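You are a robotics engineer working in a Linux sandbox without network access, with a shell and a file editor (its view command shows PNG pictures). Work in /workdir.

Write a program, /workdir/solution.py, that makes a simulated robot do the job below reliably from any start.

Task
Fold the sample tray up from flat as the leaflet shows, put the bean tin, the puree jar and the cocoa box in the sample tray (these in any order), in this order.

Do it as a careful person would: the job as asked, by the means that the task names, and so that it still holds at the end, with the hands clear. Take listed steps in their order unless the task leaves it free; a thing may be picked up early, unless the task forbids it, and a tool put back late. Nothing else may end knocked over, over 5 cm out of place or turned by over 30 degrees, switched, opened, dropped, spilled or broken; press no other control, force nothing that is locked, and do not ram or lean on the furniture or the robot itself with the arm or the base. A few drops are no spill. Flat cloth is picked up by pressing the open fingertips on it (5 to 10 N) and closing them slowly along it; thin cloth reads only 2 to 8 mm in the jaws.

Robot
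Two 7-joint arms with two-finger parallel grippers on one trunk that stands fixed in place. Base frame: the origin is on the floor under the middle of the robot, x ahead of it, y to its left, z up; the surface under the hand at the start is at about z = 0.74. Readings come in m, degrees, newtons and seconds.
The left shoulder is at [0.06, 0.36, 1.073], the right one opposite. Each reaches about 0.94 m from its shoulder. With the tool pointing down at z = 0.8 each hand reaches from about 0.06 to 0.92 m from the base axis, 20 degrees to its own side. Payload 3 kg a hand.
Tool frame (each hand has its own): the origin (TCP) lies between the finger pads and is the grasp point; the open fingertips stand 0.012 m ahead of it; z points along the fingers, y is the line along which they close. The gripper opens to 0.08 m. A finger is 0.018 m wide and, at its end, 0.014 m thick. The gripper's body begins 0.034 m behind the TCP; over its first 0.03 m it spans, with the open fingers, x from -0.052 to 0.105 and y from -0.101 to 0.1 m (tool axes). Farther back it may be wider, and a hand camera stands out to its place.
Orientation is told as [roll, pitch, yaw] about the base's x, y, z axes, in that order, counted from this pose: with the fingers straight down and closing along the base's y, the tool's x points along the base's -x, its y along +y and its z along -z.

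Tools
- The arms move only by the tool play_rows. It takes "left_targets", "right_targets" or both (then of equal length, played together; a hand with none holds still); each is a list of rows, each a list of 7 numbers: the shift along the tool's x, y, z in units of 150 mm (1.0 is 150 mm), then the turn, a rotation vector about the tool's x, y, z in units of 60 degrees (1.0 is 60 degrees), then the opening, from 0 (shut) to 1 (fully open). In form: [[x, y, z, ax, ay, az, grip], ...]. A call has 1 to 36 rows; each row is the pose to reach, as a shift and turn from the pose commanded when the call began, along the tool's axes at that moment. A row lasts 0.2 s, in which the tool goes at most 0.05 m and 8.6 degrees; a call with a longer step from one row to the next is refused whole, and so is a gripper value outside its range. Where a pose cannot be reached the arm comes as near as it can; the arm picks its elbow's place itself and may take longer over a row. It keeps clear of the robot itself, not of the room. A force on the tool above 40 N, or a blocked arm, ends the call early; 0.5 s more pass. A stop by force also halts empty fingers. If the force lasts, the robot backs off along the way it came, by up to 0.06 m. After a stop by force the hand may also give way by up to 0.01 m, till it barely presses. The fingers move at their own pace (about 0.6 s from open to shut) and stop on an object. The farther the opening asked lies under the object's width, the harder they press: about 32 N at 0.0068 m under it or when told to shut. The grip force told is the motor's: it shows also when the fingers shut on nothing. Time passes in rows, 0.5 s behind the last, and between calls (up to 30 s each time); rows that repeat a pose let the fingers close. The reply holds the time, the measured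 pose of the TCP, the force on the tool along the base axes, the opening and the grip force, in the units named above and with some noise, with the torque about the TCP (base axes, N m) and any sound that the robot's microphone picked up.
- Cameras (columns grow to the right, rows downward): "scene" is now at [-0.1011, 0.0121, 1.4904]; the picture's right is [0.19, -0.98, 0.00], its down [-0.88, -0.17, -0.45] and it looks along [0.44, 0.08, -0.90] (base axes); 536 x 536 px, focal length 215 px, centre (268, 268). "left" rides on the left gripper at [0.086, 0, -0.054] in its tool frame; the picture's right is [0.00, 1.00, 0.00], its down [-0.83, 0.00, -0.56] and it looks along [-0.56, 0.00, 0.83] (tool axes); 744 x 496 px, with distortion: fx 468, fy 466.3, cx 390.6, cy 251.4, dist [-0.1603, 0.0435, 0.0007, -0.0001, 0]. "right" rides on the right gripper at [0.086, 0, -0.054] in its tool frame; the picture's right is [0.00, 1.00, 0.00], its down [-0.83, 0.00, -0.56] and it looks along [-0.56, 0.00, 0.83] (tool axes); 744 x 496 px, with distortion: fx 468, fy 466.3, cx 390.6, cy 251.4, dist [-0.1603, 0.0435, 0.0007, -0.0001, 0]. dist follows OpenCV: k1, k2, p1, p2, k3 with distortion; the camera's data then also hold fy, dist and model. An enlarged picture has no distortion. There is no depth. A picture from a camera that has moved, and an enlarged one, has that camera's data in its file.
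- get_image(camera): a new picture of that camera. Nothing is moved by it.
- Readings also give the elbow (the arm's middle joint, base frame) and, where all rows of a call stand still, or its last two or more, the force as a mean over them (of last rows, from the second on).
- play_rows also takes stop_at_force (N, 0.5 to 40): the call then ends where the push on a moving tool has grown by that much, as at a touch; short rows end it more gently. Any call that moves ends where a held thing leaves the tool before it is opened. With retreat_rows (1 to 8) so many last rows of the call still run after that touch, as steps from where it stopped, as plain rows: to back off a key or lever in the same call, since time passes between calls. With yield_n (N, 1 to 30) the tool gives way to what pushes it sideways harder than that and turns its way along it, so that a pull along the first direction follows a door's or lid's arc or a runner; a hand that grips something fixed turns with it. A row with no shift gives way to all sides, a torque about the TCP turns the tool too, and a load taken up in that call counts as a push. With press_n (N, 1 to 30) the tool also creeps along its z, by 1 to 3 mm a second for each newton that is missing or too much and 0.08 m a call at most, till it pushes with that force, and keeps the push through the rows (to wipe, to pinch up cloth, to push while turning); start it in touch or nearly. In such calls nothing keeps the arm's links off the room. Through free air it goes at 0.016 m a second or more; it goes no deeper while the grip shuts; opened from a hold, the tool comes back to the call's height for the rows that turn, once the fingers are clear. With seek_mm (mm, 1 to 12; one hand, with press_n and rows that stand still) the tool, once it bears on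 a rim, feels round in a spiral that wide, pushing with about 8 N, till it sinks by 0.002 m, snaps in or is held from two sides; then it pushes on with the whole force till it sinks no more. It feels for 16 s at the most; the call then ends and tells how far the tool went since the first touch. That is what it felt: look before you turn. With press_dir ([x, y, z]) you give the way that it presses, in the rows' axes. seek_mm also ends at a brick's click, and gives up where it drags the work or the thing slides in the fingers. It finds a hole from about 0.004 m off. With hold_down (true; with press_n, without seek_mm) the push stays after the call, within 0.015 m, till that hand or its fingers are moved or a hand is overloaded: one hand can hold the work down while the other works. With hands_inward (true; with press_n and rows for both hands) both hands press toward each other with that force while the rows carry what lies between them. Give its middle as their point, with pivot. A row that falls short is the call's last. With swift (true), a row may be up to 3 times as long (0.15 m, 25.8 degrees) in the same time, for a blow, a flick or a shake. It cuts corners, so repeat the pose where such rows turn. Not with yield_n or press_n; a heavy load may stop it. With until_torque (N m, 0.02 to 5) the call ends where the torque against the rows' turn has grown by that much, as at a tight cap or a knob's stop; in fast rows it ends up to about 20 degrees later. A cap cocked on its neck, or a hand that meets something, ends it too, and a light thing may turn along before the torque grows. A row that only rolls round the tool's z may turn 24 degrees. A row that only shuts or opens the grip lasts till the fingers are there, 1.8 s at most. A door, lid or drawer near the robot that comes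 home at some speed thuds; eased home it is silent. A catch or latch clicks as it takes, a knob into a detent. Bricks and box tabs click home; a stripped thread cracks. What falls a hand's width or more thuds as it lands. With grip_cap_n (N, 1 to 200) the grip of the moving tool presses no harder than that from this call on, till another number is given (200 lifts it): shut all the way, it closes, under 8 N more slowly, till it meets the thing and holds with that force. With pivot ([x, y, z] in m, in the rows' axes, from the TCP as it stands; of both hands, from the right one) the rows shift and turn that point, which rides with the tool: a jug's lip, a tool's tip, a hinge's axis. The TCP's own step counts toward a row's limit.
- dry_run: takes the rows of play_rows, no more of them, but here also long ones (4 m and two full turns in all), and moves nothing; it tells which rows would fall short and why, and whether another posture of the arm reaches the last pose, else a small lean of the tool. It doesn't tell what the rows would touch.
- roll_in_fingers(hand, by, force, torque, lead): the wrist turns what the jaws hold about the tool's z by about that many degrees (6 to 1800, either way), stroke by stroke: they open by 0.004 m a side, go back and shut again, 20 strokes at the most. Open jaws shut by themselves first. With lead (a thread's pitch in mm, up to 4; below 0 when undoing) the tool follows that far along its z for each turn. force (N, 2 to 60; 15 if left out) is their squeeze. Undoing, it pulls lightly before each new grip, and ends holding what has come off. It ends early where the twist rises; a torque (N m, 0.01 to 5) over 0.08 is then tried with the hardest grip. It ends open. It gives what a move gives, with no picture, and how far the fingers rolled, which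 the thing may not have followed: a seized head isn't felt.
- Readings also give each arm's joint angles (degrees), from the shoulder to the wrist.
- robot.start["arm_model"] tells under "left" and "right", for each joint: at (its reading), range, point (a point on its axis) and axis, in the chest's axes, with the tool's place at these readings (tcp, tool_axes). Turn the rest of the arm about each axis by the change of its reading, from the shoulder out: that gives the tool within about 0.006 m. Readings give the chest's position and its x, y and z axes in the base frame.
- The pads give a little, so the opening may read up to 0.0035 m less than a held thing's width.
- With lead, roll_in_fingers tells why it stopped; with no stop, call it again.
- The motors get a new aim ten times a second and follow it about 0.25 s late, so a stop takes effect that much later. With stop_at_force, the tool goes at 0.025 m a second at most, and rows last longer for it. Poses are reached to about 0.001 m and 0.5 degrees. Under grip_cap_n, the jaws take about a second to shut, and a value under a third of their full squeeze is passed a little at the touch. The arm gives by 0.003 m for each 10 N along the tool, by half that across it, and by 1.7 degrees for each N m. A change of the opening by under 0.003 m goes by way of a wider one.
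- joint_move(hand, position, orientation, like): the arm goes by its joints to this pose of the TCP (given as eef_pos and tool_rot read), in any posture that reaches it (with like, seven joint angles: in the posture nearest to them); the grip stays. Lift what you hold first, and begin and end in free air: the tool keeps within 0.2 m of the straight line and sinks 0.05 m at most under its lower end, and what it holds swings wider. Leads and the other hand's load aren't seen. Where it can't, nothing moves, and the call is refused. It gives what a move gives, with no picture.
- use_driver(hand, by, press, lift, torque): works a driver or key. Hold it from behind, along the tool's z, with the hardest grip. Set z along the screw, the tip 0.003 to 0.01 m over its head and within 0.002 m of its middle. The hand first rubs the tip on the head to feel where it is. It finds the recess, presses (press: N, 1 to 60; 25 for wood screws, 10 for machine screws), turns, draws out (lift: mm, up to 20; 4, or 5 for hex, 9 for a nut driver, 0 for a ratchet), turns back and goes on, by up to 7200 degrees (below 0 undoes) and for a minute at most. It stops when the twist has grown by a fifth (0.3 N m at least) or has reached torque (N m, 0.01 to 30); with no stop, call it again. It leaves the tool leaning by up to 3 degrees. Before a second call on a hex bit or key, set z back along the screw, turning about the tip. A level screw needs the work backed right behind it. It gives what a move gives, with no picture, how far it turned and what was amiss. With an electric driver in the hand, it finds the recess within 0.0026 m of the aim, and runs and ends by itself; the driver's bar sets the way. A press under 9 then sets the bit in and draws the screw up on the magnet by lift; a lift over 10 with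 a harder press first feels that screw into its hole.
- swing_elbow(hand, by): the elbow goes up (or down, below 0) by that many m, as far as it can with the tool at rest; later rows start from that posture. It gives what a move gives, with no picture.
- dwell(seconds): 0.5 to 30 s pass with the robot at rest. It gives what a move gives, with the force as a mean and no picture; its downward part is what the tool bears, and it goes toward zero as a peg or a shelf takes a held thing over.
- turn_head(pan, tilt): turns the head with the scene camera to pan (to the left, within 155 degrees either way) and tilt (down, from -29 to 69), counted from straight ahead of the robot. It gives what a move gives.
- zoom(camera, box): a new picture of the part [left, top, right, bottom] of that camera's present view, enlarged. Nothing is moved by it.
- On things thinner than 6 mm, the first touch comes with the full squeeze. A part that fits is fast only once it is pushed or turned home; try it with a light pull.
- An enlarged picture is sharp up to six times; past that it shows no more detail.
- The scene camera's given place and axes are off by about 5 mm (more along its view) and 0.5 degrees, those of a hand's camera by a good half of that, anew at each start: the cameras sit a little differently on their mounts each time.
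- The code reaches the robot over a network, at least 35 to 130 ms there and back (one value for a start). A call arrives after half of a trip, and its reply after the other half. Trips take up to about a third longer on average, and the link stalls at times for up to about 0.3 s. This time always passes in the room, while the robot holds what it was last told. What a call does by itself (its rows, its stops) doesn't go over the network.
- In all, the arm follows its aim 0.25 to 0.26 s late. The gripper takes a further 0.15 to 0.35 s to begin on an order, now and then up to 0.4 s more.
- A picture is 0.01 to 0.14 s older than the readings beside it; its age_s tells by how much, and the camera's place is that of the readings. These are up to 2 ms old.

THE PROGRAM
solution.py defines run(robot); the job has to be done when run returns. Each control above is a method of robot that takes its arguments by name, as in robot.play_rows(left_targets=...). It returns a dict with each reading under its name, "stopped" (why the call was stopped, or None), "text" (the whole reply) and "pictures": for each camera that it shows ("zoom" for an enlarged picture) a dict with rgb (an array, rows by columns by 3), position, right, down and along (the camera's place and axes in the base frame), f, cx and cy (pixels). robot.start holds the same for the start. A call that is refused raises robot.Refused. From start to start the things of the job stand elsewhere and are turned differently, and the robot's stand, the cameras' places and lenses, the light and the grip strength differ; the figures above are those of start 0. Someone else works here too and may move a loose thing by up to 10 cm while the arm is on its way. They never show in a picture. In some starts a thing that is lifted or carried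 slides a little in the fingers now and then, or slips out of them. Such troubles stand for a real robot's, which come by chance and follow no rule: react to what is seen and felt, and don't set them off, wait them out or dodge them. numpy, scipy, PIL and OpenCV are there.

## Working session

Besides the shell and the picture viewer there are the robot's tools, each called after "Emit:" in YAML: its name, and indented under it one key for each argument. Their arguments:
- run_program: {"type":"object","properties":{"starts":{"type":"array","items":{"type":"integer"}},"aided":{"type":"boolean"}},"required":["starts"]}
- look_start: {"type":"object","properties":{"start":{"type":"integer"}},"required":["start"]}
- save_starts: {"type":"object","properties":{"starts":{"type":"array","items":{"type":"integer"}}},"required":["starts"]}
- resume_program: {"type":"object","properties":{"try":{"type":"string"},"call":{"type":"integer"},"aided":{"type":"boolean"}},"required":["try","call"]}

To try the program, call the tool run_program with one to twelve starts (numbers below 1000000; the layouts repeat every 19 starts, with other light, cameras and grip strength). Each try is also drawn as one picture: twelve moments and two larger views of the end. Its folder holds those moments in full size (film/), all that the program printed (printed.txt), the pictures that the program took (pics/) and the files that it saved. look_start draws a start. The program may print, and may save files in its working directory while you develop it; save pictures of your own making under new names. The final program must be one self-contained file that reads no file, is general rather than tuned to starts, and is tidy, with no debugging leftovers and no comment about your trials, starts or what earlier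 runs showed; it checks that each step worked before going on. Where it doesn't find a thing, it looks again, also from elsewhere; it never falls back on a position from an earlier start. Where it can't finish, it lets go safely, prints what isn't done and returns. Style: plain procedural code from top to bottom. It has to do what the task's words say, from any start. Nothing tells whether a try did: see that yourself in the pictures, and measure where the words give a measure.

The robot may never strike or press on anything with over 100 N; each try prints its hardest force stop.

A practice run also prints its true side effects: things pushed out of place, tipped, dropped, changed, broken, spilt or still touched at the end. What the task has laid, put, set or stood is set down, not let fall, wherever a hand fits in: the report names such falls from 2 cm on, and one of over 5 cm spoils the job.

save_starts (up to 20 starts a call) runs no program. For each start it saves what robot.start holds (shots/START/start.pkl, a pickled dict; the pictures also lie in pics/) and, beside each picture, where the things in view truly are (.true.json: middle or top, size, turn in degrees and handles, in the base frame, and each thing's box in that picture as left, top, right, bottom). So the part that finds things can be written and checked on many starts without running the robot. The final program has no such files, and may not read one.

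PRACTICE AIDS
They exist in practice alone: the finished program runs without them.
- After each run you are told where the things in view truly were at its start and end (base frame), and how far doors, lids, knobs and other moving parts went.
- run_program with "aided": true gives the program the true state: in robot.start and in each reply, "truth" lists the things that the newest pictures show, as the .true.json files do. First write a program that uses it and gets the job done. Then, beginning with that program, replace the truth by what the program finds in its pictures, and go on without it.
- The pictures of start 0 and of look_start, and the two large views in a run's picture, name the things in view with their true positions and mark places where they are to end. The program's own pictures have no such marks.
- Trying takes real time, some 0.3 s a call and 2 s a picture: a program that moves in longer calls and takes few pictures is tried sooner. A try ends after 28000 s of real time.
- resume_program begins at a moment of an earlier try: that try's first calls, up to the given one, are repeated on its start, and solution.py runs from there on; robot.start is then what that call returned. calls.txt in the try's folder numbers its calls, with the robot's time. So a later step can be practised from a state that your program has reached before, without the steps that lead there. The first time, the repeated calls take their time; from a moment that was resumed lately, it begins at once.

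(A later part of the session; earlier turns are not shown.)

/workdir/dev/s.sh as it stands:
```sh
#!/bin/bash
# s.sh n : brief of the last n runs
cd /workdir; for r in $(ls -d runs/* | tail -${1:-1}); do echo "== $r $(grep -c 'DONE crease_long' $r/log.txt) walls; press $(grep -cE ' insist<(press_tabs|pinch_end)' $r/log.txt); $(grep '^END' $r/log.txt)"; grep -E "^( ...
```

Emit:
run_program:
  starts: [22,25,38,39,42,45,48,49,51,52,55,56]
  aided: true

```text
start 22: the program ran to its end; ended at 1264 s after 670 calls; force stops 2, the hardest at 40 N; side effects: none; picture: runs/055_start22/film.png
truly, at the start (base frame, m): sample tray middle [0.467, -0.231, 0.741], turned -80.0 degrees; bean tin middle [0.348, 0.465, 0.765], turned 31.0 degrees; sample tray inside top [0.471, -0.23, 0.742], turned -80.0 degrees; puree jar middle [0.303, -0.216, 0.764], turned -17.0 degrees; cocoa box middle [0.517, 0.074, 0.763], turned -54.0 degrees; leaflet middle [0.798, 0.002, 0.873], turned -93.0 degrees; sample tray right outer wall middle [0.491, -0.363, 0.741], turned to 0.0 degrees (shut 90.0, open 0.0); sample tray right wall top middle [0.496, -0.393, 0.741], turned to 0.0 degrees (shut 90.0, open 0.0); sample tray right front ear middle [0.399, -0.378, 0.741], turned to 0.0 degrees (shut 90.0, open 0.0); sample tray right inner wall middle [0.502, -0.423, 0.741], turned to 0.0 degrees (shut 90.0, open 0.0); sample tray right back ear middle [0.582, -0.345, 0.741], turned to 0.0 degrees (shut 90.0, open 0.0); sample tray front wall middle [0.374, -0.248, 0.741], turned to 0.0 degrees (shut 90.0, open 0.0); sample tray back wall middle [0.56, -0.214, 0.741], turned to 0.0 degrees (shut 90.0, open 0.0); sample tray left back ear middle [0.534,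 -0.083, 0.741], turned to 0.0 degrees (shut 90.0, open 0.0); sample tray left inner wall middle [0.431, -0.038, 0.741], turned to 0.0 degrees (shut 90.0, open 0.0); sample tray left wall top middle [0.437, -0.068, 0.741], turned to 0.0 degrees (shut 90.0, open 0.0)
truly, at the end (base frame, m): sample tray middle [0.436, 0.005, 0.741], turned -90.0 degrees; bean tin middle [0.438, 0.06, 0.767], turned -59.0 degrees; sample tray inside top [0.44, 0.005, 0.742], turned -90.0 degrees; puree jar middle [0.336, -0.52, 0.764], turned -17.0 degrees; cocoa box middle [0.438, 0.002, 0.765], turned -180.0 degrees
truly, parts that move: sample tray right outer wall turns from 90 (shut) to 0 (open) degrees: 0 at the start, 0 to 90.5 on the way, 89.5 at the end; sample tray right wall top turns from 90 (shut) to 0 (open) degrees: 0 at the start, 0 to 88.5 on the way, 87 at the end; sample tray right front ear turns from 90 (shut) to 0 (open) degrees: 0 at the start, -27.7 to 144 on the way, 89.6 at the end; sample tray right inner wall turns from 90 (shut) to 0 (open) degrees: 0 at the start, 0 to 139.2 on the way, 92.2 at the end; sample tray right back ear turns from 90 (shut) to 0 (open) degrees: 0 at the start, -25 to 145 on the way, 89.6 at the end; sample tray front wall turns from 90 (shut) to 0 (open) degrees: 0 at the start, 0 to 149.7 on the way, 87.2 at the end; sample tray back wall turns from 90 (shut) to 0 (open) degrees: 0 at the start, 0 to 148.1 on the way, 88.1 at the end; sample tray left back ear turns from 90 (shut) to 0 (open) degrees: 0 at the start, -25 to 152.4 on the way, 89.6 at the end

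start 25: the program ran to its end; ended at 986 s after 483 calls; force stops 1, the hardest at 40 N; side effects: none; picture: runs/055_start25/film.png
truly, at the start (base frame, m): sample tray middle [0.439, 0.051, 0.741], turned -125.0 degrees; bean tin middle [0.406, 0.418, 0.765], turned 130.0 degrees; sample tray inside top [0.443, 0.049, 0.742], turned -125.0 degrees; puree jar middle [0.317, -0.173, 0.764], turned 150.0 degrees; cocoa box middle [0.573, -0.136, 0.763], turned 43.0 degrees; sample tray left inner wall middle [0.552, 0.211, 0.741], turned to 0.0 degrees (shut 90.0, open 0.0); sample tray left wall top middle [0.535, 0.186, 0.741], turned to 0.0 degrees (shut 90.0, open 0.0); sample tray left front ear middle [0.44, 0.214, 0.741], turned to 0.0 degrees (shut 90.0, open 0.0); sample tray left outer wall middle [0.517, 0.161, 0.741], turned to 0.0 degrees (shut 90.0, open 0.0); sample tray left back ear middle [0.592, 0.106, 0.741], turned to 0.0 degrees (shut 90.0, open 0.0); sample tray right back ear middle [0.439, -0.111, 0.741], turned to 0.0 degrees (shut 90.0, open 0.0); leaflet middle [0.802, -0.025, 0.873], turned -94.0 degrees; sample tray front wall middle [0.362, 0.106, 0.741], turned to 0.0 degrees (shut 90.0, open 0.0); sample tray back wall middle [0.517, -0.003, 0.741], turned to 0.0 degrees (shut 90.0, open 0.0); sample tray right outer wall middle [0.362, -0.058, 0.741], turned to 0.0 degrees (shut 90.0, open 0.0); sample tray right wall top middle [0.344, -0.084, 0.741], turned to 0.0 degrees (shut 90.0, open 0.0)
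truly, at the end (base frame, m): sample tray middle [0.436, 0.002, 0.741], turned -90.0 degrees; bean tin middle [0.439, 0.061, 0.767], turned 40.0 degrees; sample tray inside top [0.44, 0.002, 0.742], turned -90.0 degrees; puree jar middle [0.438, -0.064, 0.766], turned -120.0 degrees; cocoa box middle [0.437, -0.001, 0.765], turned 1.0 degrees
truly, parts that move: sample tray left inner wall turns from 90 (shut) to 0 (open) degrees: 0 at the start, 0 to 136.3 on the way, 92.1 at the end; sample tray left wall top turns from 90 (shut) to 0 (open) degrees: 0 at the start, 0 to 88.5 on the way, 87.2 at the end; sample tray left front ear turns from 90 (shut) to 0 (open) degrees: 0 at the start, -22.5 to 145.3 on the way, 89.5 at the end; sample tray left outer wall turns from 90 (shut) to 0 (open) degrees: 0 at the start, -0.1 to 90.6 on the way, 89.5 at the end; sample tray left back ear turns from 90 (shut) to 0 (open) degrees: 0 at the start, -23.4 to 148.4 on the way, 89.6 at the end; sample tray right back ear turns from 90 (shut) to 0 (open) degrees: 0 at the start, -23.4 to 150.2 on the way, 89.6 at the end; sample tray front wall turns from 90 (shut) to 0 (open) degrees: 0 at the start, 0 to 147.2 on the way, 86.2 at the end; sample tray back wall turns from 90 (shut) to 0 (open) degrees: 0 at the start, 0 to 147.5 on the way, 86.7 at the end

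start 38: the program ran to its end; ended at 1034 s after 513 calls; force stops 0; side effects: none; picture: runs/055_start38/film.png
truly, at the start (base frame, m): sample tray middle [0.496, 0.041, 0.741], turned 84.0 degrees; bean tin middle [0.476, 0.354, 0.765], turned 27.0 degrees; sample tray inside top [0.492, 0.041, 0.742], turned 84.0 degrees; puree jar middle [0.576, -0.257, 0.764], turned 158.0 degrees; cocoa box middle [0.36, -0.274, 0.763], turned -75.0 degrees; sample tray right inner wall middle [0.517, 0.235, 0.741], turned to 0.0 degrees (shut 90.0, open 0.0); sample tray right wall top middle [0.514, 0.205, 0.741], turned to 0.0 degrees (shut 90.0, open 0.0); sample tray right outer wall middle [0.51, 0.175, 0.741], turned to 0.0 degrees (shut 90.0, open 0.0); sample tray right front ear middle [0.603, 0.163, 0.741], turned to 0.0 degrees (shut 90.0, open 0.0); sample tray left front ear middle [0.574, -0.101, 0.741], turned to 0.0 degrees (shut 90.0, open 0.0); sample tray right back ear middle [0.418, 0.183, 0.741], turned to 0.0 degrees (shut 90.0, open 0.0); sample tray left inner wall middle [0.474, -0.154, 0.741], turned to 0.0 degrees (shut 90.0, open 0.0); sample tray left outer wall middle [0.481, -0.093, 0.741], turned to 0.0 degrees (shut 90.0, open 0.0); leaflet middle [0.806, 0.039, 0.873], turned -94.0 degrees; sample tray front wall middle [0.59, 0.031, 0.741], turned to 0.0 degrees (shut 90.0, open 0.0); sample tray back wall middle [0.402, 0.051, 0.741], turned to 0.0 degrees (shut 90.0, open 0.0)
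truly, at the end (base frame, m): sample tray middle [0.437, -0.005, 0.741], turned 90.0 degrees; bean tin middle [0.461, 0.42, 0.765], turned 27.0 degrees; sample tray inside top [0.433, -0.005, 0.742], turned 90.0 degrees; puree jar middle [0.564, -0.314, 0.764], turned 156.0 degrees; cocoa box middle [0.376, -0.409, 0.763], turned -76.0 degrees
truly, parts that move: sample tray right inner wall turns from 90 (shut) to 0 (open) degrees: 0 at the start, 0 to 0.1 on the way, -0 at the end; sample tray right wall top turns from 90 (shut) to 0 (open) degrees: 0 at the start, 0 to 0.6 on the way, 0.3 at the end; sample tray right outer wall turns from 90 (shut) to 0 (open) degrees: 0 at the start, 0 to 0 on the way, 0 at the end; sample tray right front ear turns from 90 (shut) to 0 (open) degrees: 0 at the start, -27.7 to 150.3 on the way, 89.5 at the end; sample tray left front ear turns from 90 (shut) to 0 (open) degrees: 0 at the start, -27.7 to 147.8 on the way, 88.2 at the end; sample tray right back ear turns from 90 (shut) to 0 (open) degrees: 0 at the start, -22.3 to 150.4 on the way, 89.4 at the end; sample tray left inner wall turns from 90 (shut) to 0 (open) degrees: 0 at the start, 0 to 156.5 on the way, 94.3 at the end; sample tray left outer wall turns from 90 (shut) to 0 (open) degrees: 0 at the start, 0 to 20.2 on the way, 13.6 at the end

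start 39: the program ran to its end; ended at 1050 s after 528 calls; force stops 1, the hardest at 40 N; side effects: none; picture: runs/055_start39/film.png
truly, at the start (base frame, m): sample tray middle [0.519, 0.003, 0.741], turned -58.0 degrees; bean tin middle [0.497, 0.425, 0.765], turned 161.0 degrees; sample tray inside top [0.522, 0.005, 0.742], turned -58.0 degrees; puree jar middle [0.513, -0.305, 0.764], turned 155.0 degrees; cocoa box middle [0.407, -0.384, 0.763], turned -166.0 degrees; sample tray right inner wall middle [0.623, -0.163, 0.741], turned to 0.0 degrees (shut 90.0, open 0.0); sample tray right wall top middle [0.607, -0.138, 0.741], turned to 0.0 degrees (shut 90.0, open 0.0); sample tray right front ear middle [0.511, -0.159, 0.741], turned to 0.0 degrees (shut 90.0, open 0.0); sample tray right outer wall middle [0.59, -0.111, 0.741], turned to 0.0 degrees (shut 90.0, open 0.0); leaflet middle [0.795, -0.048, 0.873], turned -95.0 degrees; sample tray right back ear middle [0.668, -0.061, 0.741], turned to 0.0 degrees (shut 90.0, open 0.0); sample tray left back ear middle [0.527, 0.164, 0.741], turned to 0.0 degrees (shut 90.0, open 0.0); sample tray back wall middle [0.599, 0.053, 0.741], turned to 0.0 degrees (shut 90.0, open 0.0); sample tray front wall middle [0.439, -0.048, 0.741], turned to 0.0 degrees (shut 90.0, open 0.0); sample tray left outer wall middle [0.448, 0.117, 0.741], turned to 0.0 degrees (shut 90.0, open 0.0); espresso cup middle [0.86, 0.36, 0.768], turned -10.0 degrees
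truly, at the end (base frame, m): sample tray middle [0.441, 0.0, 0.741], turned -90.0 degrees; bean tin middle [0.439, 0.053, 0.767], turned 71.0 degrees; sample tray inside top [0.445, 0.0, 0.742], turned -90.0 degrees; puree jar middle [0.442, -0.058, 0.766], turned -115.0 degrees; cocoa box middle [0.443, -0.002, 0.765], turned -180.0 degrees
truly, parts that move: sample tray right inner wall turns from 90 (shut) to 0 (open) degrees: 0 at the start, 0 to 135.9 on the way, 92.4 at the end; sample tray right wall top turns from 90 (shut) to 0 (open) degrees: 0 at the start, 0 to 88.3 on the way, 86.9 at the end; sample tray right front ear turns from 90 (shut) to 0 (open) degrees: 0 at the start, -27.7 to 154.3 on the way, 89.6 at the end; sample tray right outer wall turns from 90 (shut) to 0 (open) degrees: 0 at the start, 0 to 90.6 on the way, 89.5 at the end; sample tray right back ear turns from 90 (shut) to 0 (open) degrees: 0 at the start, -24.5 to 145.1 on the way, 89.6 at the end; sample tray left back ear turns from 90 (shut) to 0 (open) degrees: 0 at the start, -24.5 to 142.8 on the way, 89.6 at the end; sample tray back wall turns from 90 (shut) to 0 (open) degrees: 0 at the start, 0 to 147.9 on the way, 87.7 at the end; sample tray front wall turns from 90 (shut) to 0 (open) degrees: 0 at the start, 0 to 149.6 on the way, 86.5 at the end

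start 42: the program ran to its end; ended at 1075 s after 518 calls; force stops 0; side effects: none; picture: runs/055_start42/film.png
truly, at the start (base frame, m): sample tray middle [0.573, 0.027, 0.741], turned 134.0 degrees; bean tin middle [0.477, 0.397, 0.765], turned -74.0 degrees; sample tray inside top [0.57, 0.024, 0.742], turned 134.0 degrees; puree jar middle [0.669, -0.321, 0.764], turned 1.0 degrees; cocoa box middle [0.602, -0.24, 0.763], turned -51.0 degrees; sample tray left back ear middle [0.598, -0.133, 0.741], turned to 0.0 degrees (shut 90.0, open 0.0); sample tray left inner wall middle [0.709, -0.114, 0.741], turned to 0.0 degrees (shut 90.0, open 0.0); sample tray left wall top middle [0.688, -0.092, 0.741], turned to 0.0 degrees (shut 90.0, open 0.0); sample tray left outer wall middle [0.666, -0.07, 0.741], turned to 0.0 degrees (shut 90.0, open 0.0); sample tray right front ear middle [0.547, 0.187, 0.741], turned to 0.0 degrees (shut 90.0, open 0.0); sample tray front wall middle [0.64, 0.093, 0.741], turned to 0.0 degrees (shut 90.0, open 0.0); sample tray back wall middle [0.505, -0.039, 0.741], turned to 0.0 degrees (shut 90.0, open 0.0); sample tray right outer wall middle [0.479, 0.123, 0.741], turned to 0.0 degrees (shut 90.0, open 0.0); sample tray right inner wall middle [0.436, 0.167, 0.741], turned to 0.0 degrees (shut 90.0, open 0.0); sample tray left front ear middle [0.732, -0.004, 0.741], turned to 0.0 degrees (shut 90.0, open 0.0); sample tray right back ear middle [0.413, 0.057, 0.741], turned to 0.0 degrees (shut 90.0, open 0.0)
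truly, at the end (base frame, m): sample tray middle [0.572, 0.007, 0.741], turned 94.0 degrees; bean tin middle [0.477, 0.397, 0.765], turned -74.0 degrees; sample tray inside top [0.568, 0.007, 0.742], turned 94.0 degrees; puree jar middle [0.669, -0.321, 0.764], turned 1.0 degrees; cocoa box middle [0.472, -0.312, 0.763], turned -51.0 degrees
truly, parts that move: sample tray left back ear turns from 90 (shut) to 0 (open) degrees: 0 at the start, -17.6 to 143 on the way, 85 at the end; sample tray left inner wall turns from 90 (shut) to 0 (open) degrees: 0 at the start, 0 to 156.5 on the way, 94.1 at the end; sample tray left wall top turns from 90 (shut) to 0 (open) degrees: 0 at the start, -0.1 to 10.5 on the way, 1.5 at the end; sample tray left outer wall turns from 90 (shut) to 0 (open) degrees: 0 at the start, 0 to 38.8 on the way, 14.9 at the end; sample tray right front ear turns from 90 (shut) to 0 (open) degrees: 0 at the start, -22 to 147.2 on the way, 87.2 at the end; sample tray front wall turns from 90 (shut) to 0 (open) degrees: 0 at the start, 0 to 147 on the way, 86.3 at the end; sample tray back wall turns from 90 (shut) to 0 (open) degrees: 0 at the start, 0 to 145.5 on the way, 88 at the end; sample tray right outer wall turns from 90 (shut) to 0 (open) degrees: 0 at the start, -0.1 to 0.1 on the way, 0 at the end

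start 45: the program ran to its end; ended at 997 s after 488 calls; force stops 0; side effects: none; picture: runs/055_start45/film.png
truly, at the start (base frame, m): sample tray middle [0.495, 0.129, 0.741], turned -93.0 degrees; bean tin middle [0.367, 0.384, 0.765], turned -105.0 degrees; sample tray inside top [0.499, 0.129, 0.742], turned -93.0 degrees; puree jar middle [0.53, -0.154, 0.764], turned 101.0 degrees; cocoa box middle [0.377, -0.363, 0.763], turned 157.0 degrees; sample tray left back ear middle [0.595, 0.256, 0.741], turned to 0.0 degrees (shut 90.0, open 0.0); sample tray left wall top middle [0.504, 0.294, 0.741], turned to 0.0 degrees (shut 90.0, open 0.0); sample tray left inner wall middle [0.506, 0.324, 0.741], turned to 0.0 degrees (shut 90.0, open 0.0); sample tray left outer wall middle [0.502, 0.263, 0.741], turned to 0.0 degrees (shut 90.0, open 0.0); sample tray right inner wall middle [0.483, -0.066, 0.741], turned to 0.0 degrees (shut 90.0, open 0.0); sample tray left front ear middle [0.41, 0.267, 0.741], turned to 0.0 degrees (shut 90.0, open 0.0); sample tray right wall top middle [0.485, -0.036, 0.741], turned to 0.0 degrees (shut 90.0, open 0.0); sample tray back wall middle [0.589, 0.124, 0.741], turned to 0.0 degrees (shut 90.0, open 0.0); sample tray right outer wall middle [0.487, -0.005, 0.741], turned to 0.0 degrees (shut 90.0, open 0.0); sample tray right back ear middle [0.58, -0.009, 0.741], turned to 0.0 degrees (shut 90.0, open 0.0); leaflet middle [0.739, 0.073, 0.873], turned -89.0 degrees
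truly, at the end (base frame, m): sample tray middle [0.41, 0.0, 0.741], turned -90.0 degrees; bean tin middle [0.416, 0.061, 0.767], turned 171.0 degrees; sample tray inside top [0.414, 0.0, 0.742], turned -90.0 degrees; puree jar middle [0.414, -0.057, 0.766], turned -170.0 degrees; cocoa box middle [0.415, 0.0, 0.765], turned 179.0 degrees
truly, parts that move: sample tray left back ear turns from 90 (shut) to 0 (open) degrees: 0 at the start, -26.4 to 151.7 on the way, 89.6 at the end; sample tray left wall top turns from 90 (shut) to 0 (open) degrees: 0 at the start, 0 to 88.1 on the way, 86.8 at the end; sample tray left inner wall turns from 90 (shut) to 0 (open) degrees: 0 at the start, 0 to 135.6 on the way, 92.4 at the end; sample tray left outer wall turns from 90 (shut) to 0 (open) degrees: 0 at the start, -0.1 to 90.6 on the way, 89.5 at the end; sample tray right inner wall turns from 90 (shut) to 0 (open) degrees: 0 at the start, 0 to 135.8 on the way, 91.7 at the end; sample tray left front ear turns from 90 (shut) to 0 (open) degrees: 0 at the start, -20.1 to 145.3 on the way, 89.5 at the end; sample tray right wall top turns from 90 (shut) to 0 (open) degrees: 0 at the start, -0.3 to 89 on the way, 87.5 at the end; sample tray back wall turns from 90 (shut) to 0 (open) degrees: 0 at the start, 0 to 148.5 on the way, 86.5 at the end

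start 48: the program ran to its end; ended at 1037 s after 502 calls; force stops 4, the hardest at 40 N; side effects: none; picture: runs/055_start48/film.png
truly, at the start (base frame, m): sample tray middle [0.526, 0.138, 0.741], turned -111.0 degrees; bean tin middle [0.362, 0.355, 0.765], turned 42.0 degrees; sample tray inside top [0.53, 0.136, 0.742], turned -111.0 degrees; puree jar middle [0.489, -0.357, 0.764], turned 104.0 degrees; cocoa box middle [0.527, -0.197, 0.763], turned 127.0 degrees; sample tray left inner wall middle [0.595, 0.321, 0.741], turned to 0.0 degrees (shut 90.0, open 0.0); sample tray left wall top middle [0.584, 0.292, 0.741], turned to 0.0 degrees (shut 90.0, open 0.0); sample tray left outer wall middle [0.574, 0.263, 0.741], turned to 0.0 degrees (shut 90.0, open 0.0); sample tray left back ear middle [0.66, 0.229, 0.741], turned to 0.0 degrees (shut 90.0, open 0.0); sample tray left front ear middle [0.486, 0.295, 0.741], turned to 0.0 degrees (shut 90.0, open 0.0); sample tray right back ear middle [0.566, -0.02, 0.741], turned to 0.0 degrees (shut 90.0, open 0.0); leaflet middle [0.803, 0.082, 0.873], turned -85.0 degrees; sample tray back wall middle [0.615, 0.104, 0.741], turned to 0.0 degrees (shut 90.0, open 0.0); sample tray right inner wall middle [0.457, -0.045, 0.741], turned to 0.0 degrees (shut 90.0, open 0.0); espresso cup middle [0.86, 0.36, 0.768], turned -10.0 degrees; sample tray front wall middle [0.438, 0.171, 0.741], turned to 0.0 degrees (shut 90.0, open 0.0)
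truly, at the end (base frame, m): sample tray middle [0.437, 0.073, 0.741], turned -92.0 degrees; bean tin middle [0.362, 0.355, 0.765], turned 42.0 degrees; sample tray inside top [0.441, 0.073, 0.742], turned -92.0 degrees; puree jar middle [0.46, -0.417, 0.764], turned 105.0 degrees; cocoa box middle [0.543, -0.3, 0.763], turned 127.0 degrees; sample tray left inner wall middle [0.444, 0.268, 0.741], turned to -0.1 degrees (shut 90.0, open 0.0); sample tray left wall top middle [0.443, 0.238, 0.741], turned to 0.3 degrees (shut 90.0, open 0.0)
truly, parts that move: sample tray left inner wall turns from 90 (shut) to 0 (open) degrees: 0 at the start, -0.1 to 0 on the way, -0.1 at the end; sample tray left wall top turns from 90 (shut) to 0 (open) degrees: 0 at the start, 0 to 0.7 on the way, 0.3 at the end; sample tray left outer wall turns from 90 (shut) to 0 (open) degrees: 0 at the start, -0.1 to 0.1 on the way, 0.1 at the end; sample tray left back ear turns from 90 (shut) to 0 (open) degrees: 0 at the start, -27.7 to 146.2 on the way, 86 at the end; sample tray left front ear turns from 90 (shut) to 0 (open) degrees: 0 at the start, -23.7 to 146.5 on the way, 86.2 at the end; sample tray right back ear turns from 90 (shut) to 0 (open) degrees: 0 at the start, -27.7 to 150.3 on the way, 89.7 at the end; sample tray back wall turns from 90 (shut) to 0 (open) degrees: 0 at the start, 0 to 149.6 on the way, 87.5 at the end; sample tray right inner wall turns from 90 (shut) to 0 (open) degrees: 0 at the start, 0 to 156.5 on the way, 94.4 at the end

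start 49: the program ran to its end; ended at 880 s after 426 calls; force stops 0; side effects: none; picture: runs/055_start49/film.png
truly, at the start (base frame, m): sample tray middle [0.428, -0.052, 0.741], turned -68.0 degrees; bean tin middle [0.382, 0.252, 0.765], turned 163.0 degrees; sample tray inside top [0.432, -0.051, 0.742], turned -68.0 degrees; puree jar middle [0.579, -0.343, 0.764], turned -89.0 degrees; cocoa box middle [0.406, -0.348, 0.763], turned -90.0 degrees; sample tray left back ear middle [0.463, 0.106, 0.741], turned to 0.0 degrees (shut 90.0, open 0.0); sample tray back wall middle [0.516, -0.016, 0.741], turned to 0.0 degrees (shut 90.0, open 0.0); sample tray left outer wall middle [0.377, 0.072, 0.741], turned to 0.0 degrees (shut 90.0, open 0.0); sample tray left wall top middle [0.365, 0.101, 0.741], turned to 0.0 degrees (shut 90.0, open 0.0); sample tray left inner wall middle [0.353, 0.129, 0.741], turned to 0.0 degrees (shut 90.0, open 0.0); sample tray right inner wall middle [0.503, -0.233, 0.741], turned to 0.0 degrees (shut 90.0, open 0.0); sample tray right wall top middle [0.491, -0.205, 0.741], turned to 0.0 degrees (shut 90.0, open 0.0); sample tray left front ear middle [0.291, 0.035, 0.741], turned to 0.0 degrees (shut 90.0, open 0.0); sample tray right outer wall middle [0.48, -0.177, 0.741], turned to 0.0 degrees (shut 90.0, open 0.0); sample tray front wall middle [0.341, -0.088, 0.741], turned to 0.0 degrees (shut 90.0, open 0.0); sample tray right front ear middle [0.393, -0.211, 0.741], turned to 0.0 degrees (shut 90.0, open 0.0)
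truly, at the end (base frame, m): sample tray middle [0.409, -0.003, 0.741], turned -91.0 degrees; bean tin middle [0.412, 0.054, 0.767], turned 72.0 degrees; sample tray inside top [0.413, -0.003, 0.742], turned -91.0 degrees; puree jar middle [0.41, -0.065, 0.766], turned -46.0 degrees; cocoa box middle [0.412, -0.007, 0.765], turned -1.0 degrees
truly, parts that move: sample tray left back ear turns from 90 (shut) to 0 (open) degrees: 0 at the start, -23 to 153 on the way, 89.6 at the end; sample tray back wall turns from 90 (shut) to 0 (open) degrees: 0 at the start, 0 to 147.4 on the way, 86.5 at the end; sample tray left outer wall turns from 90 (shut) to 0 (open) degrees: 0 at the start, -0.1 to 90.5 on the way, 89.5 at the end; sample tray left wall top turns from 90 (shut) to 0 (open) degrees: 0 at the start, -0.1 to 88.7 on the way, 87.4 at the end; sample tray left inner wall turns from 90 (shut) to 0 (open) degrees: 0 at the start, 0 to 134.9 on the way, 91.8 at the end; sample tray right inner wall turns from 90 (shut) to 0 (open) degrees: 0 at the start, 0 to 137.6 on the way, 92.5 at the end; sample tray right wall top turns from 90 (shut) to 0 (open) degrees: 0 at the start, 0 to 88.2 on the way, 86.7 at the end; sample tray left front ear turns from 90 (shut) to 0 (open) degrees: 0 at the start, -14.7 to 144.7 on the way, 89.5 at the end

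start 51: the program ran to its end; ended at 1939 s after 970 calls; force stops 0; side effects: none; picture: runs/055_start51/film.png
truly, at the start (base frame, m): sample tray middle [0.695, 0.114, 0.741], turned -122.0 degrees; bean tin middle [0.614, 0.408, 0.765], turned 163.0 degrees; sample tray inside top [0.699, 0.112, 0.742], turned -122.0 degrees; puree jar middle [0.714, -0.269, 0.764], turned 4.0 degrees; cocoa box middle [0.623, -0.42, 0.763], turned 169.0 degrees; sample tray front wall middle [0.615, 0.164, 0.741], turned to 0.0 degrees (shut 90.0, open 0.0); sample tray left front ear middle [0.687, 0.276, 0.741], turned to 0.0 degrees (shut 90.0, open 0.0); sample tray right inner wall middle [0.591, -0.052, 0.741], turned to 0.0 degrees (shut 90.0, open 0.0); sample tray right wall top middle [0.607, -0.027, 0.741], turned to 0.0 degrees (shut 90.0, open 0.0); sample tray right back ear middle [0.704, -0.048, 0.741], turned to 0.0 degrees (shut 90.0, open 0.0); sample tray right front ear middle [0.546, 0.05, 0.741], turned to 0.0 degrees (shut 90.0, open 0.0); sample tray right outer wall middle [0.624, 0.0, 0.741], turned to 0.0 degrees (shut 90.0, open 0.0); sample tray left outer wall middle [0.766, 0.228, 0.741], turned to 0.0 degrees (shut 90.0, open 0.0); sample tray left wall top middle [0.783, 0.254, 0.741], turned to 0.0 degrees (shut 90.0, open 0.0); leaflet middle [0.933, -0.126, 0.873], turned -93.0 degrees; sample tray left inner wall middle [0.799, 0.28, 0.741], turned to 0.0 degrees (shut 90.0, open 0.0)
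truly, at the end (base frame, m): sample tray middle [0.573, 0.0, 0.741], turned -90.0 degrees; bean tin middle [0.614, 0.408, 0.765], turned 163.0 degrees; sample tray inside top [0.577, 0.0, 0.742], turned -90.0 degrees; puree jar middle [0.714, -0.269, 0.764], turned 4.0 degrees; cocoa box middle [0.623, -0.42, 0.763], turned 169.0 degrees
truly, parts that move: sample tray front wall turns from 90 (shut) to 0 (open) degrees: 0 at the start, 0 to 147.5 on the way, 87.9 at the end; sample tray left front ear turns from 90 (shut) to 0 (open) degrees: 0 at the start, -23.3 to 0 on the way, -9.8 at the end; sample tray right inner wall turns from 90 (shut) to 0 (open) degrees: 0 at the start, 0 to 0.4 on the way, 0.1 at the end; sample tray right wall top turns from 90 (shut) to 0 (open) degrees: 0 at the start, -0.3 to 0.3 on the way, 0.2 at the end; sample tray right back ear turns from 90 (shut) to 0 (open) degrees: 0 at the start, 0 to 0.1 on the way, 0.1 at the end; sample tray right front ear turns from 90 (shut) to 0 (open) degrees: 0 at the start, -23.3 to 0 on the way, -9.7 at the end; sample tray right outer wall turns from 90 (shut) to 0 (open) degrees: 0 at the start, -0.1 to 0.2 on the way, 0 at the end; sample tray left outer wall turns from 90 (shut) to 0 (open) degrees: 0 at the start, -0.1 to 0.2 on the way, 0 at the end

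start 52: the program ran to its end; ended at 1096 s after 548 calls; force stops 4, the hardest at 40 N; side effects: none; picture: runs/055_start52/film.png
truly, at the start (base frame, m): sample tray middle [0.44, -0.136, 0.741], turned -118.0 degrees; bean tin middle [0.483, 0.3, 0.765], turned -62.0 degrees; sample tray inside top [0.444, -0.137, 0.742], turned -118.0 degrees; puree jar middle [0.641, -0.202, 0.764], turned -48.0 degrees; cocoa box middle [0.633, -0.317, 0.763], turned -119.0 degrees; sample tray right back ear middle [0.461, -0.296, 0.741], turned to 0.0 degrees (shut 90.0, open 0.0); sample tray back wall middle [0.524, -0.18, 0.741], turned to 0.0 degrees (shut 90.0, open 0.0); sample tray left inner wall middle [0.532, 0.038, 0.741], turned to 0.0 degrees (shut 90.0, open 0.0); sample tray left wall top middle [0.517, 0.011, 0.741], turned to 0.0 degrees (shut 90.0, open 0.0); sample tray right outer wall middle [0.378, -0.254, 0.741], turned to 0.0 degrees (shut 90.0, open 0.0); sample tray right wall top middle [0.363, -0.282, 0.741], turned to 0.0 degrees (shut 90.0, open 0.0); sample tray left outer wall middle [0.503, -0.017, 0.741], turned to 0.0 degrees (shut 90.0, open 0.0); sample tray right inner wall middle [0.349, -0.309, 0.741], turned to 0.0 degrees (shut 90.0, open 0.0); sample tray left front ear middle [0.42, 0.025, 0.741], turned to 0.0 degrees (shut 90.0, open 0.0); sample tray left back ear middle [0.585, -0.061, 0.741], turned to 0.0 degrees (shut 90.0, open 0.0); leaflet middle [0.808, -0.04, 0.873], turned -84.0 degrees
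truly, at the end (base frame, m): sample tray middle [0.44, 0.0, 0.741], turned -90.0 degrees; bean tin middle [0.444, 0.059, 0.767], turned -153.0 degrees; sample tray inside top [0.444, 0.0, 0.742], turned -90.0 degrees; puree jar middle [0.44, -0.057, 0.766], turned 43.0 degrees; cocoa box middle [0.446, -0.002, 0.765], turned 180.0 degrees
truly, parts that move: sample tray right back ear turns from 90 (shut) to 0 (open) degrees: 0 at the start, -27.4 to 150 on the way, 89.6 at the end; sample tray back wall turns from 90 (shut) to 0 (open) degrees: 0 at the start, 0 to 148.9 on the way, 88.1 at the end; sample tray left inner wall turns from 90 (shut) to 0 (open) degrees: 0 at the start, 0 to 137.7 on the way, 91.5 at the end; sample tray left wall top turns from 90 (shut) to 0 (open) degrees: 0 at the start, -0.3 to 89.1 on the way, 87.8 at the end; sample tray right outer wall turns from 90 (shut) to 0 (open) degrees: 0 at the start, 0 to 90.6 on the way, 89.5 at the end; sample tray right wall top turns from 90 (shut) to 0 (open) degrees: 0 at the start, 0 to 88.6 on the way, 87.1 at the end; sample tray left outer wall turns from 90 (shut) to 0 (open) degrees: 0 at the start, -0.1 to 90.6 on the way, 89.5 at the end; sample tray right inner wall turns from 90 (shut) to 0 (open) degrees: 0 at the start, -0.1 to 135.8 on the way, 92.1 at the end

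start 55: the program ran to its end; ended at 844 s after 406 calls; force stops 0; side effects: none; picture: runs/055_start55/film.png
truly, at the start (base frame, m): sample tray middle [0.371, -0.018, 0.741], turned -73.0 degrees; bean tin middle [0.483, 0.367, 0.765], turned -99.0 degrees; sample tray inside top [0.374, -0.017, 0.742], turned -73.0 degrees; puree jar middle [0.37, -0.446, 0.764], turned -91.0 degrees; cocoa box middle [0.625, -0.191, 0.763], turned -2.0 degrees; sample tray left back ear middle [0.421, 0.136, 0.741], turned to 0.0 degrees (shut 90.0, open 0.0); sample tray right inner wall middle [0.428, -0.205, 0.741], turned to 0.0 degrees (shut 90.0, open 0.0); sample tray right wall top middle [0.419, -0.176, 0.741], turned to 0.0 degrees (shut 90.0, open 0.0); sample tray right back ear middle [0.499, -0.118, 0.741], turned to 0.0 degrees (shut 90.0, open 0.0); sample tray right outer wall middle [0.41, -0.147, 0.741], turned to 0.0 degrees (shut 90.0, open 0.0); sample tray back wall middle [0.461, 0.009, 0.741], turned to 0.0 degrees (shut 90.0, open 0.0); leaflet middle [0.797, -0.031, 0.873], turned -91.0 degrees; sample tray left outer wall middle [0.331, 0.11, 0.741], turned to 0.0 degrees (shut 90.0, open 0.0); sample tray left wall top middle [0.322, 0.14, 0.741], turned to 0.0 degrees (shut 90.0, open 0.0); sample tray right front ear middle [0.321, -0.173, 0.741], turned to 0.0 degrees (shut 90.0, open 0.0); sample tray left inner wall middle [0.313, 0.169, 0.741], turned to 0.0 degrees (shut 90.0, open 0.0)
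truly, at the end (base frame, m): sample tray middle [0.437, 0.008, 0.741], turned -89.0 degrees; bean tin middle [0.439, 0.069, 0.767], turned 172.0 degrees; sample tray inside top [0.441, 0.008, 0.742], turned -89.0 degrees; puree jar middle [0.44, -0.048, 0.766], turned 0.0 degrees; cocoa box middle [0.441, 0.01, 0.765], turned 1.0 degrees
truly, parts that move: sample tray left back ear turns from 90 (shut) to 0 (open) degrees: 0 at the start, -27.2 to 144.3 on the way, 89.6 at the end; sample tray right inner wall turns from 90 (shut) to 0 (open) degrees: 0 at the start, 0 to 136 on the way, 92.6 at the end; sample tray right wall top turns from 90 (shut) to 0 (open) degrees: 0 at the start, 0 to 88.2 on the way, 86.7 at the end; sample tray right back ear turns from 90 (shut) to 0 (open) degrees: 0 at the start, -27.2 to 150.2 on the way, 89.6 at the end; sample tray right outer wall turns from 90 (shut) to 0 (open) degrees: 0 at the start, 0 to 90.6 on the way, 89.5 at the end; sample tray back wall turns from 90 (shut) to 0 (open) degrees: 0 at the start, 0 to 148.8 on the way, 88 at the end; sample tray left outer wall turns from 90 (shut) to 0 (open) degrees: 0 at the start, -0.1 to 90.5 on the way, 89.5 at the end; sample tray left wall top turns from 90 (shut) to 0 (open) degrees: 0 at the start, -0.9 to 89 on the way, 87.7 at the end

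start 56: the program ran to its end; ended at 846 s after 406 calls; force stops 0; side effects: none; picture: runs/055_start56/film.png
truly, at the start (base frame, m): sample tray middle [0.468, 0.157, 0.741], turned -108.0 degrees; bean tin middle [0.628, 0.451, 0.765], turned 137.0 degrees; sample tray inside top [0.472, 0.156, 0.742], turned -108.0 degrees; puree jar middle [0.543, -0.155, 0.764], turned -148.0 degrees; cocoa box middle [0.58, -0.276, 0.763], turned 145.0 degrees; sample tray left wall top middle [0.52, 0.314, 0.741], turned to 0.0 degrees (shut 90.0, open 0.0); sample tray left outer wall middle [0.511, 0.285, 0.741], turned to 0.0 degrees (shut 90.0, open 0.0); sample tray left inner wall middle [0.53, 0.343, 0.741], turned to 0.0 degrees (shut 90.0, open 0.0); sample tray left front ear middle [0.422, 0.312, 0.741], turned to 0.0 degrees (shut 90.0, open 0.0); sample tray left back ear middle [0.598, 0.254, 0.741], turned to 0.0 degrees (shut 90.0, open 0.0); sample tray front wall middle [0.378, 0.187, 0.741], turned to 0.0 degrees (shut 90.0, open 0.0); sample tray right back ear middle [0.515, 0.002, 0.741], turned to 0.0 degrees (shut 90.0, open 0.0); sample tray back wall middle [0.558, 0.127, 0.741], turned to 0.0 degrees (shut 90.0, open 0.0); leaflet middle [0.873, -0.017, 0.873], turned -86.0 degrees; sample tray right inner wall middle [0.407, -0.029, 0.741], turned to 0.0 degrees (shut 90.0, open 0.0); sample tray right wall top middle [0.416, 0.0, 0.741], turned to 0.0 degrees (shut 90.0, open 0.0)
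truly, at the end (base frame, m): sample tray middle [0.488, 0.017, 0.741], turned -91.0 degrees; bean tin middle [0.489, 0.071, 0.767], turned 46.0 degrees; sample tray inside top [0.492, 0.017, 0.742], turned -91.0 degrees; puree jar middle [0.486, -0.042, 0.766], turned -59.0 degrees; cocoa box middle [0.487, 0.015, 0.765], turned 179.0 degrees
truly, parts that move: sample tray left wall top turns from 90 (shut) to 0 (open) degrees: 0 at the start, 0 to 88.6 on the way, 87.3 at the end; sample tray left outer wall turns from 90 (shut) to 0 (open) degrees: 0 at the start, -0.1 to 90.6 on the way, 89.5 at the end; sample tray left inner wall turns from 90 (shut) to 0 (open) degrees: 0 at the start, 0 to 136 on the way, 92 at the end; sample tray left front ear turns from 90 (shut) to 0 (open) degrees: 0 at the start, -21.5 to 145.9 on the way, 89.6 at the end; sample tray left back ear turns from 90 (shut) to 0 (open) degrees: 0 at the start, -23.3 to 150.6 on the way, 89.6 at the end; sample tray front wall turns from 90 (shut) to 0 (open) degrees: 0 at the start, 0 to 146.8 on the way, 86.8 at the end; sample tray right back ear turns from 90 (shut) to 0 (open) degrees: 0 at the start, -23.3 to 142.3 on the way, 89.6 at the end; sample tray back wall turns from 90 (shut) to 0 (open) degrees: 0 at the start, 0 to 147.5 on the way, 86.4 at the end
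```

```bash
cd /workdir; H=5 C=130 dev/s.sh 12 | cut -c1-170; python3 dev/press.py 055 | grep -E "^#|==" | sed -E 's/\| light[^|]*//' | cut -c1-130
```

```text
== runs/055_start22 3 walls; press 29; END 670 cpu 46.5 wall 19:29:19 from 19:03:18
#69 slide<bring_blank l [8.7 275.5 1.6] F [0.6 0.5 0.8] g79.6 r [-21.5 56.3 2.3] F [-3.0 -0.6 4.9] g79.7 stopped in row 3 (right h
#89 slide<bring_blank l [-0.3 182.6 2.3] F [0.6 -0.1 -0.4] g80.3 r [-14.7 -42.2 2.5] F [-1.3 -0.3 1.3] g80.2 stopped in row 4 (rig
SAY 554 put the puree jar in the tray: the table is not in the picture.
SAY 568 put the puree jar in the tray: the table is not in the picture.
SAY 582 put the puree jar in the tray: the table is not in the picture.
INSIDE box [440 -2 -89] e2,-4,1 tin [440 58 0] e2,-2
 [436 5 0.0] bw=88 fw=87 lbe=90 lfe=90 liw=92 low=90 lwt=87 rbe=90 rfe=90 riw=92 row=90 rwt=87
== runs/055_start25 3 walls; press 29; END 483 cpu 33.5 wall 19:22:46 from 19:01:36
#309 touch_down<lift_panel r [1.8 -246.8 0.2] F [-0.6 -1.4 0.3] g6.5 stopped in row 14 (right hand): STOP 40 N  t642 j18,18
SAY 483 The tray is folded and all three things stand in it.
INSIDE box [439 -3 -90] e2,-2,-1 tin [442 58 0] e3,-3 jar [441 -67 0] e3,-3
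 [436 2 0.0] bw=87 fw=86 lbe=90 lfe=90 liw=92 low=90 lwt=87 rbe=90 rfe=90 riw=92 row=90 rwt=87
== runs/055_start38 2 walls; press 18; END 513 cpu 40.7 wall 19:24:11 from 19:03:09
SAY 306 lock the right end wall: the end wall is not folded between the fingers.
SAY 330 lock the right end wall: the end wall is not folded between the fingers.
SAY 355 lock the right end wall: the end wall is not folded between the fingers.
SAY 380 lock the right end wall: the end wall is not folded between the fingers.
SAY 405 lock the right end wall: the end wall is not folded between the fingers.
 [437 -4 0.0] bw=87 fw=88 lbe=87 lfe=88 liw=94 low=14 rbe=89 rfe=90
== runs/055_start39 3 walls; press 24; END 528 cpu 36.1 wall 19:25:11 from 19:03:02
#98 meet_edge<lift_panel r [-137.0 -65.4 0.6] F [0.1 0.5 0.5] g0.0 stopped in row 2 (right hand): STOP 40 N  t165 j18,7
SAY 528 The tray is folded and all three things stand in it.
INSIDE box [441 -3 -90] e-2,-1,0 tin [438 52 0] e-1,-1 jar [441 -60 0] e-1,-2
 [441 0 0.0] bw=88 fw=86 lbe=90 lfe=90 liw=92 low=90 lwt=87 rbe=90 rfe=90 riw=92 row=90 rwt=87
== runs/055_start42 3 walls; press 18; END 518 cpu 40.4 wall 19:24:31 from 19:01:57
SAY 313 lock the right end wall: the end wall is not folded between the fingers.
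SAY 339 lock the right end wall: the end wall is not folded between the fingers.
SAY 364 lock the right end wall: the end wall is not folded between the fingers.
SAY 389 lock the right end wall: the end wall is not folded between the fingers.
SAY 416 lock the right end wall: the end wall is not folded between the fingers.
 [573 7 4.0] bw=87 fw=88 lbe=85 lfe=90 liw=94 low=16 rbe=87 rfe=87
== runs/055_start45 2 walls; press 25; END 488 cpu 35.3 wall 19:23:10 from 19:00:27
SAY 488 The tray is folded and all three things stand in it.
INSIDE box [420 -3 -90] e5,-3,0 tin [420 60 0] e4,-1 jar [419 -62 0] e5,-5
 [410 0 0.0] bw=86 fw=86 lbe=90 lfe=90 liw=92 low=90 lwt=87 rbe=90 rfe=90 riw=92 row=90 rwt=88
== runs/055_start48 2 walls; press 12; END 502 cpu 37.4 wall 19:24:08 from 19:02:05
#102 meet_edge<lift_panel r [-137.4 -65.0 0.6] F [0.3 0.2 0.6] g0.0 stopped in row 2 (right hand): STOP 40 N  t183 j2,14
SAY 309 lock the right end wall: the end wall is not folded between the fingers.
#331 roll_end<close_end r [2.2 -120.7 54.8] F [0.2 1.2 -1.1] g40.0 stopped in row 35 (left hand): STOP 40 N  t683 j25,22
#351 roll_end<close_end r [-1.0 -118.1 52.2] F [0.7 0.3 0.2] g39.8 stopped in row 35 (left hand): STOP 40 N  t724 j18,18
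#372 roll_end<close_end r [1.6 -122.2 54.6] F [0.1 -0.6 -0.4] g39.9 stopped in row 34 (left hand): STOP 40 N  t766 j31,14
 [437 73 -2.0] bw=90 fw=88 lbe=86 lfe=86 rbe=90 rfe=88 riw=94 row=16 rwt=2
== runs/055_start49 2 walls; press 34; END 426 cpu 29.9 wall 19:20:36 from 19:00:23
SAY 426 The tray is folded and all three things stand in it.
INSIDE box [415 -11 -92] e3,-4,-0 tin [414 50 0] e2,-4 jar [414 -71 0] e4,-6
 [409 -3 -1.0] bw=86 fw=86 lbe=90 lfe=90 liw=92 low=90 lwt=87 rbe=90 rfe=90 riw=92 row=90 rwt=87
== runs/055_start51 1 walls; press 0; END 970 cpu 89.0 wall 19:34:53 from 19:00:31
SAY 195 raise the far long wall: the blank could not be slid to a free spot.
SAY 291 raise the far long wall: the blank could not be slid to a free spot.
SAY 388 raise the far long wall: the blank could not be slid to a free spot.
SAY 485 raise the far long wall: the blank could not be slid to a free spot.
SAY 581 raise the far long wall: the blank could not be slid to a free spot.
 [573 -1 0.0] fw=88 lfe=-10 rfe=-10
== runs/055_start52 3 walls; press 29; END 548 cpu 38.5 wall 19:26:03 from 19:03:02
#35 slide<bring_blank l [-1.0 112.4 2.3] F [-0.3 0.6 0.4] g80.1 r [-0.3 -110.8 2.3] F [0.3 0.6 0.2] g79.7 stopped in row 4 (right 
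#54 slide<bring_blank l [-31.1 154.4 2.4] F [0.2 0.3 0.2] g80.0 r [3.8 -66.1 2.4] F [-0.6 0.8 0.0] g79.7 stopped in row 5 (right h
#70 slide<bring_blank l [-2.9 116.4 2.4] F [0.5 -0.2 -0.5] g80.1 r [1.4 -108.7 2.4] F [-0.5 -0.5 -0.3] g79.7 stopped in row 6 (rig
#158 meet_edge<lift_panel r [-138.8 -64.9 0.4] F [0.0 -0.1 -0.2] g7.0 stopped in row 2 (right hand): STOP 40 N  t279 j7,15
SAY 548 The tray is folded and all three things stand in it.
INSIDE box [449 -3 -90] e3,-1,0 tin [448 58 0] e4,-1 jar [443 -60 0] e3,-3
 [440 0 0.0] bw=88 fw=89 lbe=90 lfe=90 liw=92 low=90 lwt=88 rbe=90 rfe=90 riw=92 row=90 rwt=87
== runs/055_start55 2 walls; press 38; END 406 cpu 29.5 wall 19:20:06 from 19:00:33
SAY 406 The tray is folded and all three things stand in it.
INSIDE box [442 12 -90] e1,2,-1 tin [440 72 0] e1,3 jar [442 -49 0] e2,-1
 [437 8 1.0] bw=88 fw=87 lbe=90 lfe=90 liw=92 low=90 lwt=88 rbe=90 rfe=90 riw=93 row=90 rwt=87
== runs/055_start56 2 walls; press 30; END 406 cpu 27.8 wall 19:20:56 from 19:01:34
SAY 406 The tray is folded and all three things stand in it.
INSIDE box [487 12 -90] e0,-3,0 tin [490 68 0] e1,-3 jar [487 -46 0] e1,-4
 [488 17 -1.0] bw=86 fw=87 lbe=90 lfe=90 liw=92 low=90 lwt=87 rbe=90 rfe=90 riw=92 row=90 rwt=87
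== 055_start22
#412r n16 pinch y99.4 Fy1.0 g5.8 | end x1.5 y99.6 z12.8 F-3.2,4.0,24.3 g6.3 CLICK2@z12.8,F24.3
#466l n13 pinch y104.3 Fy-0.1 g5.9 | end x0.4 y104.5 z12.8 F-1.8,2.2,18.7 g6.5 CLICK2@z12.8,F18.7
== 055_start25
#337r n16 pinch y103.4 Fy0.6 g6.3 | end x0.6 y103.3 z12.8 F-1.9,2.6,27.4 g6.2 CLICK2@z12.8,F27.4
#389l n13 pinch y103.5 Fy0.1 g6.0 | end x1.2 y103.8 z12.6 F-6.0,3.5,20.3 g6.7 CLICK2@z12.6,F20.3
== 055_start38
#305r n2 pinch y103.5 Fy0.0 g1.9 | 
#329r n2 pinch y104.1 Fy0.3 g2.1 | 
#354r n2 pinch y103.0 Fy-0.2 g1.8 | 
#379r n2 pinch y104.6 Fy-1.6 g2.1 | 
#404r n2 pinch y104.3 Fy-0.6 g1.8 | 
#429r n2 pinch y103.8 Fy0.1 g2.1 | 
#454r n2 pinch y102.7 Fy-0.3 g1.8 | 
#479r n2 pinch y102.3 Fy-0.5 g1.9 | 
#506r n2 pinch y104.1 Fy-0.7 g2.1 | 
== 055_start39
#380r n12 pinch y105.1 Fy2.4 g5.9 | end x-0.4 y105.1 z12.7 F-2.9,3.3,23.6 g6.6 CLICK2@z12.7,F23.6
#432l n12 pinch y103.2 Fy-0.3 g6.0 | end x0.1 y102.9 z12.7 F-3.9,5.1,21.2 g6.3 CLICK2@z12.7,F21.2
== 055_start42
#312r n2 pinch y106.4 Fy-0.7 g1.8 | 
#338r n2 pinch y102.9 Fy0.0 g1.9 | 
#363r n2 pinch y103.2 Fy-0.4 g2.0 | 
#388r n2 pinch y102.7 Fy-0.5 g1.8 | 
#415r n2 pinch y103.8 Fy0.8 g1.8 | 
#439r n2 pinch y103.4 Fy0.5 g2.0 | 
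#462r n2 pinch y103.9 Fy-0.5 g2.0 | 
#486r n2 pinch y103.9 Fy0.5 g2.2 | 
#511r n2 pinch y104.9 Fy0.2 g1.9 | 
== 055_start45
#338r n12 pinch y104.2 Fy0.3 g6.0 | end x2.4 y104.1 z12.6 F-4.1,3.4,20.0 g6.5 CLICK2@z12.6,F20.0
#390l n13 pinch y104.2 Fy0.3 g6.3 | end x1.5 y104.5 z12.6 F-5.0,3.5,19.4 g6.6 CLICK2@z12.6,F19.4
== 055_start48
#308r n2 pinch y101.4 Fy-0.2 g1.9 | 
#395r n2 pinch y105.8 Fy-1.1 g2.2 | 
#419r n2 pinch y103.8 Fy-0.3 g1.9 | 
#444r n2 pinch y104.1 Fy0.2 g1.8 | 
#469r n2 pinch y104.5 Fy-0.7 g2.0 | 
#495r n2 pinch y102.7 Fy0.9 g1.6 | 
== 055_start49
#279r n19 pinch y104.3 Fy2.5 g5.8 | end x2.9 y105.5 z12.6 F-2.9,2.1,24.0 g6.6 CLICK2@z12.6,F24.0
#330l n15 pinch y105.1 Fy1.8 g5.9 | end x0.5 y105.4 z12.7 F-4.8,3.0,26.5 g6.1 CLICK2@z12.7,F26.5
== 055_start51
== 055_start52
#398r n14 pinch y105.1 Fy2.5 g6.1 | end x0.8 y105.0 z12.7 F-2.2,2.4,24.7 g6.7 CLICK2@z12.7,F24.7
#451l n15 pinch y103.7 Fy2.4 g5.9 | end x0.9 y103.6 z12.7 F-5.6,4.5,23.1 g6.4 CLICK2@z12.7,F23.1
== 055_start55
#238r n16 pinch y104.0 Fy2.0 g6.1 | end x1.8 y104.0 z12.7 F-1.3,2.1,27.4 g6.5 CLICK2@z12.7,F27.4
#299l n22 pinch y101.5 Fy1.9 g6.0 | end x3.2 y103.1 z12.9 F-4.1,4.1,29.5 g6.4 CLICK2@z12.9,F29.5
== 055_start56
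#258r n16 pinch y104.4 Fy0.1 g5.8 | end x0.3 y104.1 z12.7 F-3.4,2.2,24.3 g6.5 CLICK2@z12.7,F24.3
#310l n14 pinch y103.8 Fy-0.3 g6.0 | end x-1.2 y103.9 z12.7 F-4.7,2.6,25.0 g6.5 CLICK2@z12.7,F25.0
```

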